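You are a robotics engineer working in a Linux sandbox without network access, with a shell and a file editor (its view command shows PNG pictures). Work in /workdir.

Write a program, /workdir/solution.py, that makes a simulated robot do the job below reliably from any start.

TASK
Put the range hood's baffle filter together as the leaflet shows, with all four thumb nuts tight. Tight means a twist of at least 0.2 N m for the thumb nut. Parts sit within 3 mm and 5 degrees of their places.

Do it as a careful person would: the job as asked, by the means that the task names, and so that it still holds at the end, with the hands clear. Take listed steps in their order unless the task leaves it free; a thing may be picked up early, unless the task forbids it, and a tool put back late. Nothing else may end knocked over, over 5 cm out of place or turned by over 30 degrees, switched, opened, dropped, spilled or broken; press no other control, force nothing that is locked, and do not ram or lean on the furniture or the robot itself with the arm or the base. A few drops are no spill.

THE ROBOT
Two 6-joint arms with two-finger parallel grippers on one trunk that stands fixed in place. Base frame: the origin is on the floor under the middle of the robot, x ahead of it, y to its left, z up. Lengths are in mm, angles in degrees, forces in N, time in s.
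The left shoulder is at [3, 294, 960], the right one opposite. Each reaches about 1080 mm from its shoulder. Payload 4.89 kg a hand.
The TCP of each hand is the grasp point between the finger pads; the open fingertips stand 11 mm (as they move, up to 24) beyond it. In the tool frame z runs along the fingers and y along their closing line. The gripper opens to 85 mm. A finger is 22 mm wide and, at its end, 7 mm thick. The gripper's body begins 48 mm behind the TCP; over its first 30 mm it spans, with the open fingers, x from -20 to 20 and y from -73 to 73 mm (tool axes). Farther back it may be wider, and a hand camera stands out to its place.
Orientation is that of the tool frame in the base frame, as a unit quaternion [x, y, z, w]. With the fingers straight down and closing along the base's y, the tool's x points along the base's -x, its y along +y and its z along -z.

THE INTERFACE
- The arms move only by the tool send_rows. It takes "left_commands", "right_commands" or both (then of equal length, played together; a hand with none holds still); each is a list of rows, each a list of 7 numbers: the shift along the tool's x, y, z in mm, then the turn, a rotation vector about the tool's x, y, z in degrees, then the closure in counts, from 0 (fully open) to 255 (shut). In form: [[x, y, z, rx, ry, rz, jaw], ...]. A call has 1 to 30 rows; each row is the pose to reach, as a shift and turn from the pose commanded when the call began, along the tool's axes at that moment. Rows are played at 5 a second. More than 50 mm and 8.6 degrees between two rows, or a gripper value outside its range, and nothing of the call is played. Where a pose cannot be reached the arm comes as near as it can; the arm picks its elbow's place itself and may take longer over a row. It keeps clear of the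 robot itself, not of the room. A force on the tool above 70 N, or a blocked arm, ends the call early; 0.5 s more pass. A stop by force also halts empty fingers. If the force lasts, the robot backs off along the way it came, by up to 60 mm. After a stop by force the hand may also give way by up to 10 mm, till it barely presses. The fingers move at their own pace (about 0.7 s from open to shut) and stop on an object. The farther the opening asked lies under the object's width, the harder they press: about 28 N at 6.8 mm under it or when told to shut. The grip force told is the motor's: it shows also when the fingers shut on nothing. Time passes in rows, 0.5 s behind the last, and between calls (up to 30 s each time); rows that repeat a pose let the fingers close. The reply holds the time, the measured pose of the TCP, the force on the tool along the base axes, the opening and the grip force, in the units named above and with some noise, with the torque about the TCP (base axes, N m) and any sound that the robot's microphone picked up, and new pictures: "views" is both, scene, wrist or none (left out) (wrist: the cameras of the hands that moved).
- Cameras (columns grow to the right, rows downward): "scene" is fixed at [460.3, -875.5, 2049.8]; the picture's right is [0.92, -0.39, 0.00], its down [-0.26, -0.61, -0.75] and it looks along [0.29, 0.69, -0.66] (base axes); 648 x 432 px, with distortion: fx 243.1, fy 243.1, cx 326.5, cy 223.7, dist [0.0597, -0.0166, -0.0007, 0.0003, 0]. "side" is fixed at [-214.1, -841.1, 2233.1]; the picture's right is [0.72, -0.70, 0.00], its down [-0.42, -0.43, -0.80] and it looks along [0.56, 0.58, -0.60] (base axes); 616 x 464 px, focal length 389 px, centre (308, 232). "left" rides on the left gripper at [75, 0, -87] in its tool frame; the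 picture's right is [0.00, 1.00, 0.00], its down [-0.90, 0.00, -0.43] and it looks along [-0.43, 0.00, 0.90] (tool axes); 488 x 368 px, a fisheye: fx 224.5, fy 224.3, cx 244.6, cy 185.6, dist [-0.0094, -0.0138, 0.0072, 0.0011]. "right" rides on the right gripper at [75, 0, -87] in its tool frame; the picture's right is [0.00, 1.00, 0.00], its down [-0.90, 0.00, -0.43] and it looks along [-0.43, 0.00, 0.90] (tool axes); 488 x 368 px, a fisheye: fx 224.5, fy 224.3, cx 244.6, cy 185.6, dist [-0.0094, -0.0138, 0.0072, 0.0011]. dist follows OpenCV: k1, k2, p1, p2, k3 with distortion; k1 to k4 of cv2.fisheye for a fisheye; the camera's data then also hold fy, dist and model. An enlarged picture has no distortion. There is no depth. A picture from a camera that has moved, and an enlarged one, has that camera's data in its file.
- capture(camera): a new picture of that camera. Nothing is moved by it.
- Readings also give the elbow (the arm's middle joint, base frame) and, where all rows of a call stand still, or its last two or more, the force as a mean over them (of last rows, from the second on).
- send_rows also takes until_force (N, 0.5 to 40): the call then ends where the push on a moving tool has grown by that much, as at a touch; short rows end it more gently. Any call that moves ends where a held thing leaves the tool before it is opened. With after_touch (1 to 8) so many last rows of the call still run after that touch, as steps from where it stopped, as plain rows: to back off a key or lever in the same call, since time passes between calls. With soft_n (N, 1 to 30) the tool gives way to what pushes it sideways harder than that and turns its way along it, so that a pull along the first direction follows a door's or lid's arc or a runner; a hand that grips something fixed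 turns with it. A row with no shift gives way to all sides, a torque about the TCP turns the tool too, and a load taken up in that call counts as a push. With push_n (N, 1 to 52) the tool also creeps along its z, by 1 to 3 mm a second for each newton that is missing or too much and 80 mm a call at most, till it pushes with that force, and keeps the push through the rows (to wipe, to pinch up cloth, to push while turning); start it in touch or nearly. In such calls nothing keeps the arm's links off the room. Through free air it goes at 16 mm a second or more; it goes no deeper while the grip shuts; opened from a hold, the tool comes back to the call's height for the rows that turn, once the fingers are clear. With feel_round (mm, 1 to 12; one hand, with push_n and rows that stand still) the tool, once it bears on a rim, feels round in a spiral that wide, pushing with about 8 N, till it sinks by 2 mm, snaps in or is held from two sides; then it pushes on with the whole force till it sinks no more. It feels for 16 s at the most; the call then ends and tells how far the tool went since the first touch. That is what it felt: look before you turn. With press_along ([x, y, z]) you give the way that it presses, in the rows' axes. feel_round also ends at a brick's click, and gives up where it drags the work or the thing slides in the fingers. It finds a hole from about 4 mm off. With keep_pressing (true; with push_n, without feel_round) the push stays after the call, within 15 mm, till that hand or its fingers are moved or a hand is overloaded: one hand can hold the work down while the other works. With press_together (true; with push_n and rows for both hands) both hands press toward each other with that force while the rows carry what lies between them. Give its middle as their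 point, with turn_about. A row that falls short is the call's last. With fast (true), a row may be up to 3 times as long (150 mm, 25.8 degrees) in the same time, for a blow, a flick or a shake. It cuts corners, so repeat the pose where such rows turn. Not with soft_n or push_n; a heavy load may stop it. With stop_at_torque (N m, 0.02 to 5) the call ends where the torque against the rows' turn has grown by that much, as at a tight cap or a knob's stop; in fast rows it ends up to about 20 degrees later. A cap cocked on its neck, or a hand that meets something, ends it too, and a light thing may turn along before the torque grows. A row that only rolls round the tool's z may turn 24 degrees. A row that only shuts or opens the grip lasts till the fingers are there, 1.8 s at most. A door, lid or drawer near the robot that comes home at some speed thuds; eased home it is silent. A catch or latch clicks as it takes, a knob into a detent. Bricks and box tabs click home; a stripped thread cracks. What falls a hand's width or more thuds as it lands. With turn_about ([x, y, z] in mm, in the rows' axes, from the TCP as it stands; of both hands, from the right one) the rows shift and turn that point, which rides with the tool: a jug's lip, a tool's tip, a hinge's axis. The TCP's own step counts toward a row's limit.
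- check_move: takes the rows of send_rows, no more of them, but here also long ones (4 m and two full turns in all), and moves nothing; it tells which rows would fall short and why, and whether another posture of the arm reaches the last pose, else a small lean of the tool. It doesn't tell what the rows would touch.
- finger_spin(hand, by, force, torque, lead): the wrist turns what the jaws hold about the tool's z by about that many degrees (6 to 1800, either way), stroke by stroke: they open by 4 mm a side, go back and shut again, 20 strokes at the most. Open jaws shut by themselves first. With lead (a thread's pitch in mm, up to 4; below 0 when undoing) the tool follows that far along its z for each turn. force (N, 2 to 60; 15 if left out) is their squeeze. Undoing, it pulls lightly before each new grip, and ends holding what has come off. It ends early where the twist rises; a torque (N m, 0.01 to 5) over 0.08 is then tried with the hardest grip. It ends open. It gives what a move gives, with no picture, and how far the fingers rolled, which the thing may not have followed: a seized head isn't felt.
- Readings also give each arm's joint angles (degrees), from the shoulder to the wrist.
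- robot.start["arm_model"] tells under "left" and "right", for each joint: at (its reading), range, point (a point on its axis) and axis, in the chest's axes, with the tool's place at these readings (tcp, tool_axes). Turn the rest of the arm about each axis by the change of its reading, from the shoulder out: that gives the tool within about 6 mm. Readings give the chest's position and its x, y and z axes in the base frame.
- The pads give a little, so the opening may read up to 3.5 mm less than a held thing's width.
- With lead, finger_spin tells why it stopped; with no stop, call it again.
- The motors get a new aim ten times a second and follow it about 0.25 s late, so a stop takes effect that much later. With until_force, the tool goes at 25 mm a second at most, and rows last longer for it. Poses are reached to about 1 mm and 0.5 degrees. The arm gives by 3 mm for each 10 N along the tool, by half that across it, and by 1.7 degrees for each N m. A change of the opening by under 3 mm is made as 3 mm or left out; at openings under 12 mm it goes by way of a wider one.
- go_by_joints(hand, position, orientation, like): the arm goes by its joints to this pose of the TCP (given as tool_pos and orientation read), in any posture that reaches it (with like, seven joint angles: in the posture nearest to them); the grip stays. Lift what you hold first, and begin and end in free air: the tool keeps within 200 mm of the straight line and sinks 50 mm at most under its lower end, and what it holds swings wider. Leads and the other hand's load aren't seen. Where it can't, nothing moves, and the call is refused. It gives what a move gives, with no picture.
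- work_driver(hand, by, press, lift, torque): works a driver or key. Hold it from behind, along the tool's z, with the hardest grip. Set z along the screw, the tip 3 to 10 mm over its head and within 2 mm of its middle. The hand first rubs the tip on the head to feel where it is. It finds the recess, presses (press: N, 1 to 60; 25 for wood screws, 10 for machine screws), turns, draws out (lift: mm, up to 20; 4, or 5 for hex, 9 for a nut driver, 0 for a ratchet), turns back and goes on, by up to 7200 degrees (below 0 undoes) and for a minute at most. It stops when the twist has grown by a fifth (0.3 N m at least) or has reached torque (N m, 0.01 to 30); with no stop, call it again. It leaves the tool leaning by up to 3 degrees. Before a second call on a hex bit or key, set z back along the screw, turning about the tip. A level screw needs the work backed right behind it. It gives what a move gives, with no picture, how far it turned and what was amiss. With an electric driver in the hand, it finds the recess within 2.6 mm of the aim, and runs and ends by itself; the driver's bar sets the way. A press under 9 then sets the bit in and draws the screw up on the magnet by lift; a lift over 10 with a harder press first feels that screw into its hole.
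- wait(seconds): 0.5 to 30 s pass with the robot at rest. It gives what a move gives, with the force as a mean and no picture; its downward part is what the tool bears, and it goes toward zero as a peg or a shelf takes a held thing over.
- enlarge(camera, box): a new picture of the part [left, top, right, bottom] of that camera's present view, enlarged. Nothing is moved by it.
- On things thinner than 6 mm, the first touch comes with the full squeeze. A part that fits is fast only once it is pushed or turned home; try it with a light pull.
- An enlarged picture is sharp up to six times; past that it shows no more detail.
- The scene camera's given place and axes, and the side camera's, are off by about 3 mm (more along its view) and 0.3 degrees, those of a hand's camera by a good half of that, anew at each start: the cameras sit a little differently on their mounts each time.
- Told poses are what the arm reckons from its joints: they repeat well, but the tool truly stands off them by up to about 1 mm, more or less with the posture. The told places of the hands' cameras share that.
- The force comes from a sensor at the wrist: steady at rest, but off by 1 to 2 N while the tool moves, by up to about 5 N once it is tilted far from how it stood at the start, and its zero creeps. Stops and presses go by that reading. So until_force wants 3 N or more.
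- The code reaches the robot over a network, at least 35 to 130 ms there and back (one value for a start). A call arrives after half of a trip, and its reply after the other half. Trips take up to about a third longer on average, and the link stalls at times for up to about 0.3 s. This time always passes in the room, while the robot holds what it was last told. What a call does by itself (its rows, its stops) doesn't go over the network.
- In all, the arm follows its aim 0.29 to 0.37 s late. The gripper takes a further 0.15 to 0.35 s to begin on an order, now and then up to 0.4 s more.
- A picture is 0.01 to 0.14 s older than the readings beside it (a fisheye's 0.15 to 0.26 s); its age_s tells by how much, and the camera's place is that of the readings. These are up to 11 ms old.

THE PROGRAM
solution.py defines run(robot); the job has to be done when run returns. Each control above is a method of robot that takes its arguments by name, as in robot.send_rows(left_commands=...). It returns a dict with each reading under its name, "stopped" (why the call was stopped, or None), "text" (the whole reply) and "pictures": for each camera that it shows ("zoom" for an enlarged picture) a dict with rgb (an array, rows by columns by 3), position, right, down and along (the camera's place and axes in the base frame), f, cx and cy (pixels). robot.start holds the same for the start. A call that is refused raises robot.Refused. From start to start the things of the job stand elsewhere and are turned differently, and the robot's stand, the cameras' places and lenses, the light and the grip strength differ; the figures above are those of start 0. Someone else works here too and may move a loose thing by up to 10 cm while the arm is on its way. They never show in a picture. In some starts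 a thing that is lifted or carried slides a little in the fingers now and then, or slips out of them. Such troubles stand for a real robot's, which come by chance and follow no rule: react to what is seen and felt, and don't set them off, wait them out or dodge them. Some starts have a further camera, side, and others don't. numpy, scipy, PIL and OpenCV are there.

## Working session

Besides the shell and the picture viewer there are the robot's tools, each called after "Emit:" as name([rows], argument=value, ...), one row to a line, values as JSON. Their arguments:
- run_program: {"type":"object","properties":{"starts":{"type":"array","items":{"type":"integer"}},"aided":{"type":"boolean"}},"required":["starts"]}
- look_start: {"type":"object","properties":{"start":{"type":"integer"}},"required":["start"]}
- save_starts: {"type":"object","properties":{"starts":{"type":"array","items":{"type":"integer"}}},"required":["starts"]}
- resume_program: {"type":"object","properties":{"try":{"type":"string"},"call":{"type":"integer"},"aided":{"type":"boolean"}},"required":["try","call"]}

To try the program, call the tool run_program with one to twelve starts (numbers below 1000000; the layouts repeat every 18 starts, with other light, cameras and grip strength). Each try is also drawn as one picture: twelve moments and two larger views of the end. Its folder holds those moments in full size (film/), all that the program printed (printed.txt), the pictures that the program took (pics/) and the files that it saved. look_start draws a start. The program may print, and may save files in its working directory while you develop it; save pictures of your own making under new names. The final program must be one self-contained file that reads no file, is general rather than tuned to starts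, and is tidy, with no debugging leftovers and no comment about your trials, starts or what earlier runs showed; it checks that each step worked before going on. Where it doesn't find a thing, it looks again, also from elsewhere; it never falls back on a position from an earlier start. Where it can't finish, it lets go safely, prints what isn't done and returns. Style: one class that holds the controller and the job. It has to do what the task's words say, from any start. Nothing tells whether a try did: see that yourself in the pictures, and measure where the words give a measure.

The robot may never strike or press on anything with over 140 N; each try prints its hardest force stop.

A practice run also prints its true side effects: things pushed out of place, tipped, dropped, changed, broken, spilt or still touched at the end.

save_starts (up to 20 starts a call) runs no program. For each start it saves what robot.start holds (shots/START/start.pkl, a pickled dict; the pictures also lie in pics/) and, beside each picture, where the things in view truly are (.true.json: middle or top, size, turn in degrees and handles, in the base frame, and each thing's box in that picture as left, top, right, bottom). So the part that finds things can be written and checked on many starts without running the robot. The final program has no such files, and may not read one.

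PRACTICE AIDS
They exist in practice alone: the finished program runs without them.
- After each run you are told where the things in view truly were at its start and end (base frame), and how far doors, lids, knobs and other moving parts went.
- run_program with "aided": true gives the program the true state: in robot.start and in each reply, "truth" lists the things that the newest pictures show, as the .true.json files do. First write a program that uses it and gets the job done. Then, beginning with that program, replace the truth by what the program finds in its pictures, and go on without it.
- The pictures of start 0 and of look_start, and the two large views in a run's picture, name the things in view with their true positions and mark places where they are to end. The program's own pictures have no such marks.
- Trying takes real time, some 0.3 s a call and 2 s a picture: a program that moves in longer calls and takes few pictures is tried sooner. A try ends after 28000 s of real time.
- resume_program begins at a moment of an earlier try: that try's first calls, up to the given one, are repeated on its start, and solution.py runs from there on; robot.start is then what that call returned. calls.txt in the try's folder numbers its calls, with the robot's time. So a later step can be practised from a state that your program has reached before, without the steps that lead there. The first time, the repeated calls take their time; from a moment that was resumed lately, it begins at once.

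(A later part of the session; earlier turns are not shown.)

```bash
cd /workdir && sed -n 330,695p solution.py
```

```text
        return None
    edges, points = edges[seen], points[seen]
    pixels = project(view, points)
    along = project(view, points + 0.5 * edges[:, 3:6] @ where[:3, :3].T) - pixels
    along /= np.linalg.norm(along, axis=1, keepdims=True) + 1e-9
    normal = along[:, ::-1] * (1, -1)
    slope = np.stack([np.sum((project(view, apply(moved(where, step), edges[:, :3])) - pixels) * normal, 1) / 0.05
                      for step in 0.05 * np.eye(6)], 1)
    per_mm = view["focal"][0] / np.linalg.norm(to_eye[seen], axis=1)
    count = int(np.ceil((reach * per_mm.max() + 3) / PROFILE_STEP))
    offsets = np.arange(-count - 1, count + 2) * PROFILE_STEP
    grid = pixels[:, None] + offsets[None, :, None] * normal[:, None]
    colours = np.mean([sample(view, grid + shift * (per_mm[:, None] * along)[:, None])
                       for shift in (-0.6, -0.3, 0, 0.3, 0.6)], axis=0)
    change = (colours[:, 2:] - colours[:, :-2]) / (2 * PROFILE_STEP)
    contrast = np.hypot(change.mean(2), change[..., 0] - change[..., 2]) / (colours.mean((1, 2))[:, None] + 30)
    contrast *= in_picture(view, grid[:, 1:-1], 1)
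    return {"points": edges[:, :3], "weight": edges[:, 9], "pixels": pixels, "normal": normal, "slope": slope,
            "per_mm": per_mm, "offsets": offsets[1:-1], "contrast": contrast}


def strength(contrast):
    return contrast / (contrast + 0.05)


def best_step(profile, steps, blur):
    """Of the trial steps, the one that lays the most edge samples on contrast."""
    score = strength(profile["contrast"]).astype(np.float32)
    score = cv2.GaussianBlur(score, (0, 1), max(blur * np.median(profile["per_mm"]), 0.4) / PROFILE_STEP)
    index = np.rint((steps @ profile["slope"].T - profile["offsets"][0]) / PROFILE_STEP).astype(int)
    index = np.clip(index, 0, score.shape[1] - 1)
    return steps[np.argmax(score[np.arange(len(score)), index] @ profile["weight"])]


def nearest_edges(profile, expected, gate):
    """For each sample, the offset and the strength of the best contrast peak near the expected offset."""
    contrast, offsets = profile["contrast"], profile["offsets"]
    before, here, after = contrast[:, :-2], contrast[:, 1:-1], contrast[:, 2:]
    peak = (here >= before) & (here > after)
    at = offsets[1:-1] + PROFILE_STEP * 0.5 * (before - after) / np.minimum(before - 2 * here + after, -1e-9)
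    score = np.where(peak, strength(here) * np.exp(-0.5 * ((at - expected[:, None]) / gate[:, None]) ** 2), 0)
    rows, best = np.arange(len(score)), score.argmax(1)
    return np.where(score[rows, best] > 1e-4, at[rows, best], expected), score[rows, best]


def search_edges(view, kind, where, search, solids):
    """The pose, within the search's shifts and turns, at which a part's shape best meets the picture's edges."""
    search = np.array(search, float)
    while (reach := search[:3].max()) > 0.7:
        sweep = np.radians(search[3:].max()) * SHAPES[kind]["size"].max() / 2
        profile = edge_profiles(view, kind, where, solids, 1.5 * reach + sweep, plain=True)
        if profile is None:
            break
        steps = np.stack(np.meshgrid(*(np.linspace(-far, far, 13 if far else 1) for far in search)), -1).reshape(-1, 6)
        where = moved(where, best_step(profile, steps, reach / 8))
        search = search / 3.5
    return where


def settle(view, kind, where, guess, give, solids):
    """Draw a part's shape onto the nearest edges, as far from the guess as give lets it.

    The result's quality tells how well all edges are matched, and ends how well the worse of the ends in
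    view is; both are 0 where too little is in view.
    """
    prior = 1 / np.array(give, float) ** 2
    for gates in ((1.0, 0.7, 0.5), (0.5, 0.35, 0.3, 0.3)):
        profile = edge_profiles(view, kind, where, solids, 2.5)
        if profile is None:
            return {"pose": guess, "quality": 0.0, "ends": 0.0}
        so_far, step, slope = step_between(guess, where), np.zeros(6), profile["slope"]
        for gate in gates:
            found, score = nearest_edges(profile, slope @ step, np.hypot(gate * profile["per_mm"], 0.6))
            weight = profile["weight"] * score / (0.25 * np.hypot(profile["per_mm"], 2.5)) ** 2
            step = np.linalg.solve(slope.T @ (slope * weight[:, None]) + np.diag(prior), slope.T @ (weight * found) - prior * so_far)
        where = moved(where, step)
    ends = [score[side * profile["points"][:, 0] > SHAPES[kind]["size"][0] / 2 - 3] for side in (1, -1)]
    return {"pose": where, "quality": np.average(score, weights=profile["weight"]),
            "ends": min((end.mean() for end in ends if len(end) >= 5), default=0.0), "weight": weight,
            "points": profile["points"], "pixels": profile["pixels"] + found[:, None] * profile["normal"], "normal": profile["normal"]}


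def merit(found):
    return found["quality"] + 0.3 * found["ends"]


def fit(view, kind, guess, search, give, solids=()):
    """Lay a part's shape on the picture's edges: at the guess, or where a search finds a better match.

    search tells how far to look, and give how freely the fit may yield: both for the shifts along and the
    turns about the part's own axes.
    """
    starts = (guess, search_edges(view, kind, guess, search, solids))
    return max((settle(view, kind, start, guess, give, solids) for start in starts), key=merit)


def fit_lying(view, kind, guess, reach, solids=(), sink=0.3):
    """Fit a part that lies flat, within reach mm of the guess and about sink mm of its height."""
    swing = 0 if kind == "nut" else min(reach / 2, 4)
    return fit(view, kind, guess, (reach, reach, 0, 0, 0, swing), (20, 20, sink, 0.1, 0.1, 10), solids)


def lying_at(view, kind, guess):
    """The pose of a part that the picture shows lying about there; None if it doesn't."""
    found = fit_lying(view, kind, guess, 4, sink=0.15)
    near = apart(found["pose"], guess) < 5 and abs(step_between(guess, found["pose"])[1]) < 3.5
    return found["pose"] if near and found["quality"] > 0.3 and found["ends"] > 0.25 else None


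def fit_lengthwise(view, kind, guess):
    """Fit a lying part that may be well off the guess along its length."""
    fits = []
    for shift in (0,) if kind == "nut" else (0, 12, -12, 24, -24):
        fits.append(fit_lying(view, kind, guess @ pose((shift, 0, 0)), 7, sink=2))
        if fits[-1]["ends"] > 0.45:
            break
    return max(fits, key=lambda found: found["quality"] + found["ends"])


# ---------------------------------------------------------------- finding things from above

CELL = 2.0


def top_view(view, height):
    """The picture laid flat at this height: where each cell lies, if it is seen, and how unlike the wood and how dark it is."""
    eye = view["camera"][:3, 3]
    span = min(1.5 * (eye[2] - height), 420)
    offsets = np.arange(-span, span, CELL)
    points = np.stack(np.meshgrid(eye[0] + offsets, eye[1] + offsets, height), -1)[:, :, 0]
    seen = in_sight(view, points)
    colour = sample(view, project(view, points)) + 4
    warmth = (colour[..., 0] - colour[..., 2]) / (colour[..., 0] + colour[..., 2])
    light = colour.mean(2)
    wood = seen & (warmth >= np.percentile(warmth[seen], 70))
    wood &= light >= np.percentile(light[wood], 20)
    return {"points": points, "seen": seen,
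            "foreign": np.clip((0.85 - warmth / np.median(warmth[wood])) / 0.35, 0, 1),
            "gaudy": warmth > 1.3 * np.median(warmth[wood]),
            "dark": np.clip((0.68 - light / np.median(light[wood])) / 0.2, 0, 1)}


# Outlines seen from above: the least score, the boxes (x from, x to, y from, y to) that show the thing, and those that show wood.
OUTLINES = {
    "channel": (0.68, [(-72, 72, -15, 15)], [(-70, 70, 23, 29), (-70, 70, -29, -23), (81, 89, -14, 14), (-89, -81, -14, 14)]),
    "bar": (0.72, [(-131, 131, -5, 5)], [(-130, 130, 13, 19), (-130, 130, -19, -13), (139, 149, -6, 6), (-149, -139, -6, 6)]),
    "frame": (0.5, [(52, 76, -130, 130), (-76, -52, -130, 130), (-40, 40, 127, 132), (-40, 40, -132, -127)],
              [(88, 96, -130, 130), (-96, -88, -130, 130), (-76, 76, 142, 150), (-76, 76, -150, -142)]),
}


def box_means(image, box):
    """For every cell, the image's mean over a box placed relative to that cell."""
    x0, x1, y0, y1 = np.rint(np.array(box) / CELL).astype(int)
    means = cv2.blur(image, (x1 - x0 + 1, y1 - y0 + 1), anchor=(0, 0))
    return cv2.warpAffine(means, np.float32([[1, 0, -x0], [0, 1, -y0]]), image.shape[::-1], borderValue=0.5)


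def peaks(score, least):
    """The cells where the score is at least so high, and higher than all round."""
    return zip(*np.nonzero((score >= least) & (score >= cv2.dilate(score, np.ones((13, 13), np.uint8)))))


def find_outlines(flat):
    """Places where the outlines stand out from the wood, as (score, name, x, y, yaw)."""
    image = np.where(flat["seen"], flat["foreign"], 0.5).astype(np.float32)
    pad = image.shape[0] // 5
    image = cv2.copyMakeBorder(image, pad, pad, pad, pad, cv2.BORDER_CONSTANT, value=0.5)
    size = image.shape[::-1]
    best = {name: np.full(image.shape, -1, np.float32) for name in OUTLINES}
    best_yaw = {name: np.zeros(image.shape) for name in OUTLINES}
    for yaw in np.arange(-90, 90, 2.5):
        turn = cv2.getRotationMatrix2D((size[0] / 2, size[1] / 2), yaw, 1)
        turned = cv2.warpAffine(image, turn, size, borderValue=0.5)
        for name in OUTLINES:
            thing, wood = (sum(box_means(turned, box) for box in boxes) / len(boxes) for boxes in OUTLINES[name][1:])
            score = cv2.warpAffine(thing - wood, turn, size, flags=cv2.INTER_LINEAR | cv2.WARP_INVERSE_MAP)
            best_yaw[name][score > best[name]] = yaw
            best[name] = np.maximum(best[name], score)
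    left, top = flat["points"][0, 0, :2] - pad * CELL
    return [(best[name][row, column], name, left + column * CELL, top + row * CELL, best_yaw[name][row, column])
            for name in OUTLINES for row, column in peaks(best[name], OUTLINES[name][0])]


def find_discs(flat):
    """Places of dark grey discs of a nut's size, as (score, name, x, y, yaw)."""
    disc = np.where(flat["seen"], flat["foreign"] * (0.3 + 0.7 * flat["dark"]), 0.4).astype(np.float32)
    around = np.where(flat["seen"], flat["foreign"], 0.3).astype(np.float32)
    radius = np.hypot(*np.mgrid[-12:13, -12:13]) * CELL
    inner, outer = (radius > 7) & (radius <= 12.5), (radius >= 18) & (radius <= 23)
    score = cv2.filter2D(disc, -1, inner / inner.sum()) - 2 * cv2.filter2D(around, -1, outer / outer.sum())
    return [(score[cell], "nut", *flat["points"][cell][:2], 0.0) for cell in peaks(score, 0.35)]


def shows_holes(view, where):
    """Whether a channel lying there has a cover's holes on top; None where their places are out of sight."""
    contrasts = []
    for x in (-51, 51):
        points = apply(where, np.vstack([ring(x, 0, 15, radius, 12)[:, :3] for radius in (1.2, 7)]))
        if in_sight(view, points).all():
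            light = sample(view, project(view, points)[None])[0].mean(1)
            contrasts.append(1 - light[:12].mean() / np.median(light[12:]))
    return np.mean(contrasts) > 0.09 if contrasts else None


def shows_wood(flat, kind, where):
    """Whether the top view shows bare table where a part was."""
    half = SHAPES[kind]["size"] * (0.35, 0.2, 0)
    points = apply(where, box_points([(-half, half)], (7, 7, 1)))
    column, row = np.rint((points[:, :2] - flat["points"][0, 0, :2]) / CELL).astype(int).T
    inside = (np.minimum(column, row) >= 0) & (np.maximum(column, row) < len(flat["seen"]))
    cells = row[inside], column[inside]
    return np.sum(flat["seen"][cells] & (flat["foreign"][cells] < 0.2)) > 0.4 * len(points)


# ---------------------------------------------------------------- finding a part that has fallen

MAP_CORNER, MAP_CELLS = np.array([300.0, -950.0]), (800, 520)
DIRECTIONS = 12
SEARCH_ROUNDS = {2: (1, 1, 1, 0.7, 0.7), 1: (0.6, 0.5, 0.5, 0.4, 0.4), 0: (0.3, 0.25, 0.2, 0.15, 0.1, 0.1)}  # step sizes by blur


def map_cells(points):
    """The columns and rows of the table's map at these points."""
    return np.clip(np.rint((points[..., :2] - MAP_CORNER) / CELL), 0, np.array(MAP_CELLS[::-1]) - 1).astype(np.int32)


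def batches(rows, size=500):
    return (rows[first:first + size] for first in range(0, len(rows), size))


def poses_of(states):
    """Poses from rows of x, y, z, yaw, tilt and roll."""
    poses = np.tile(np.eye(4), (len(states), 1, 1))
    poses[:, :3, :3] = Rotation.from_euler("ZYX", states[:, 3:], degrees=True).as_matrix()
    poses[:, :3, 3] = states[:, :3]
    return poses


@functools.lru_cache(maxsize=None)
def rim_of(shape):
    """A few samples of a shape's outer edges, and points on its plain face. An open channel shows the feet of both walls."""
    length, width, height = SHAPES[shape]["size"] * (0.5, 0.5, 1)
    face = TOP[shape]
    if shape in POSTURES["nut"]:
        return SHAPES[shape]["edges"][::2], ring(0, 0, face, 7 if shape == "nut" else 10.5, 8)[:, :3]
    edges = mirrored(SHAPES[shape]["size"], [
        line((0, width, height), (length, width, height), 1, length / 5), line((length, 0, face), (length, width, face), 1.7, width),
        line((0, width, 0), (length, width, 0), 0.8, length / 3, UP if face < height else (0, 1, 0))], np.zeros((0, 2, 3)))["edges"]
    return edges, np.array([(x * (length - 6), y * width, face) for x in (-1, -0.85, -0.3, 0, 0.3, 0.85, 1) for y in (-0.45, 0.45)])


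def direction_of(pieces):
    """The nearest of the DIRECTIONS for pieces of line in a picture."""
    return np.rint(np.arctan2(pieces[..., 1], pieces[..., 0]) * DIRECTIONS / np.pi).astype(int) % DIRECTIONS


def known_edges(view, solids):
    """For each direction, where the picture has edges of the solids."""
    marks = np.zeros((DIRECTIONS, *view["rgb"].shape[:2]), np.uint8)
    for kind, where in solids:
        edges = SHAPES[kind]["edges"]
        edges = edges[(edges[:, 9] > 0) & in_sight(view, apply(where, edges[:, :3]), solids)]
        starts, ends = (project(view, apply(where, edges[:, :3] + reach * edges[:, 3:6])) for reach in (-1.3, 1.3))
        for start, end, direction in zip(np.rint(starts).astype(int), np.rint(ends).astype(int), direction_of(ends - starts)):
            cv2.line(marks[direction], start, end, 1, 3)
    return marks | np.roll(marks, 1, axis=0) | np.roll(marks, -1, axis=0)


def edge_maps(view, solids, dark):
    """For each blur of the search: how strong the picture's new edges are in each direction.

    A last layer tells how unlike the part's plain face the picture is: how light if the part is dark, else how full of edges.
    """
    light = view["rgb"].mean(2)
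    slopes = np.array([np.gradient(channel) for channel in (light, view["rgb"][..., 0] - view["rgb"][..., 2])])
    slopes /= cv2.blur(light, (9, 9)) + 30
    angles = np.linspace(0, np.pi, DIRECTIONS, endpoint=False, dtype=np.float32)
    across = strength(np.array([np.hypot(*(slopes[:, 0] * np.cos(angle) - slopes[:, 1] * np.sin(angle))) for angle in angles]))
    edges = across - 0.5 * np.roll(across, DIRECTIONS // 2, axis=0)
    edges[known_edges(view, solids) > 0] /= 2
    hidden = (~in_picture(view, np.stack(np.indices(light.shape)[::-1], -1), 2)).astype(np.uint8)
    for box in hand_boxes(view["opening"]):
        corners = project(view, apply(view["tool"], box_points([box])))
        cv2.fillConvexPoly(hidden, cv2.convexHull(corners.astype(np.int32)), 1)
    unlike = np.clip(light / np.median(light) - 0.4, 0, 1) if dark else cv2.GaussianBlur(across.max(0), (0, 0), 1.5)
    maps = {}
    for blur in SEARCH_ROUNDS:
        disc = cv2.getStructuringElement(cv2.MORPH_ELLIPSE, (2 * blur + 1,) * 2)
        spread = [cv2.GaussianBlur(cv2.dilate(one, disc), (0, 0), 0.5 + blur / 2) for one in edges]
        maps[blur] = np.where(hidden, 0.2, [*spread, unlike]).astype(np.float16)
    return maps


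def rim_scores(views, maps, blur, shape, states):
    """For each state of a shape, how well the pictures show its edges round a plain face."""
    edges, plain = rim_of(shape)
    turns, count, total = poses_of(states)[:, :3, :3], len(edges), 0
    points = np.vstack([edges[:, :3] + edges[:, 3:6], edges[:, :3], plain]) @ turns.transpose(0, 2, 1) + states[:, None, :3]
    for view, layers in zip(views, maps):
        ahead, pixels = np.split(project(view, points), [count], axis=1)
        layer = np.pad(direction_of(ahead - pixels[:, :count]), ((0, 0), (0, len(plain))), constant_values=DIRECTIONS)
        column, row = np.clip(np.rint(pixels), 0, np.array(view["rgb"].shape[1::-1]) - 1).astype(int).transpose(2, 0, 1)
        on_edges, on_face = np.split(layers[blur][layer, row, column].astype(float), [count], axis=1)
        eye = np.einsum("nij,ni->nj", turns, view["camera"][:3, 3] - states[:, :3])
        weights = edges[:, 9] * (eye @ edges[:, 6:9].T > np.sum(edges[:, :3] * edges[:, 6:9], 1) + 20)
        match = np.sum((on_edges - 0.3) * weights, 1) / edges[:, 9].sum() + 0.3 - 0.5 * on_face.mean(1)
        total += match * np.clip(2 * eye[:, 2] / np.linalg.norm(eye, axis=1), 0, 1)
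    return total / len(views)


def resting(shape, places, ground):
    """The states of a shape laid at these places (x, y, yaw) on the highest things under it; ground is a map of heights."""
    along = np.linspace(-1, 1, 12) * max(SHAPES[shape]["size"][0] / 2 - 15, 5)
    heading = np.radians(places[:, 2:])
    cells = map_cells(np.stack([places[:, :1] + along * np.cos(heading), places[:, 1:2] + along * np.sin(heading)], -1))
    heights = ground[cells[..., 1], cells[..., 0]]
    near, far = np.array(list(itertools.product(range(6), range(6, 12)))).T
    slopes = (heights[:, far] - heights[:, near]) / (along[far] - along[near])
    middles = heights[:, near] - slopes * along[near]
    rows, best = np.arange(len(places)), middles.argmax(1)
    return np.c_[places[:, :2], middles[rows, best], places[:, 2], -np.degrees(np.arctan(slopes[rows, best])), np.zeros(len(places))]


def search_rim(views, maps, shape, places, ground, known):
    """The best score for a shape near any of these places, and its pose there.

    It cannot sink into the table or be at one of the known places, and it is unlikely to float over the ground.
    """
    scores = np.concatenate([rim_scores(views, maps, max(SEARCH_ROUNDS), shape, resting(shape, some, ground)) for some in batches(places)])
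    states = resting(shape, places[np.argsort(-scores)[:3000]], ground)
    states = states[np.sort(np.unique(np.rint(states[:, [0, 1, 3]] / 9), axis=0, return_index=True)[1])[:150]]
    chance, table, count = np.random.default_rng(0), ground.min(), len(states)
    for blur, sizes in SEARCH_ROUNDS.items():
        for size in sizes:
            steps = chance.normal(size=(60, count, 6)) * (chance.random((60, count, 6)) < 0.6)
            steps[0] = 0
            trials = (states + steps * (3, 3, 5, 2, 4, 8) * size).reshape(-1, 6)
            sag = np.abs(np.sin(np.radians(trials[:, 4:]))) * SHAPES[shape]["size"][:2] / 2
            trials[:, 2] = np.maximum(trials[:, 2], table + sag.sum(1) - 1)
            afloat = trials[:, 2] - sag[:, 1] - resting(shape, trials[:, [0, 1, 3]], ground)[:, 2]
            taken = np.any(np.linalg.norm(trials[:, None, :3] - known, axis=-1) < 7, axis=-1)
            scores = np.concatenate([rim_scores(views, maps, blur, shape, some) for some in batches(trials)])
            scores = (scores - 0.008 * np.clip(afloat, 0, 10) - taken).reshape(-1, count)
            states, scores = trials[scores.argmax(0) * count + np.arange(count)], scores.max(0)
    return scores.max(), poses_of(states)[scores.argmax()]


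def find_fallen(views, kind, middle, radius, ground, solids):
    """The shape and the pose of a part that rests within radius of the middle and is none of the solids; or twice None."""
    offsets, yaws = np.arange(-radius, radius + 1, 4.0), np.arange(-90, 90, 90 if kind == "nut" else 3)
    places = np.stack(np.meshgrid(offsets, offsets, yaws), -1).reshape(-1, 3)
    places = places[np.hypot(*places[:, :2].T) <= radius] + (*middle[:2], 0)
    maps = [edge_maps(view, solids, dark=kind == "nut") for view in views]
    known = np.array([where[:3, 3] for other, where in solids if other in POSTURES[kind]]).reshape(-1, 3)
    finds = {shape: search_rim(views, maps, shape, places, ground, known) for shape in POSTURES[kind]}
    shape = max(finds, key=lambda name: finds[name][0] + 0.03 * (name == kind))
    return (shape, finds[shape][1]) if finds[shape][0] > (0.33 if kind == "nut" else 0.19) else (None, None)


# ---------------------------------------------------------------- the job

USUAL_TABLE = 740.0
CARRY = 64.0  # a carried part's underside, over the table
HOVER = 125.0  # the TCP over the table, for a close look
SQUEEZE = 8.0  # how far under a part's width the jaws are told to go
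```

```bash
cd /workdir && cp solution.py old/final_a.py && grep -c "" solution.py && grep -n "DEV\|log(\|open(\|pickle" solution.py
```

```text
1532
```

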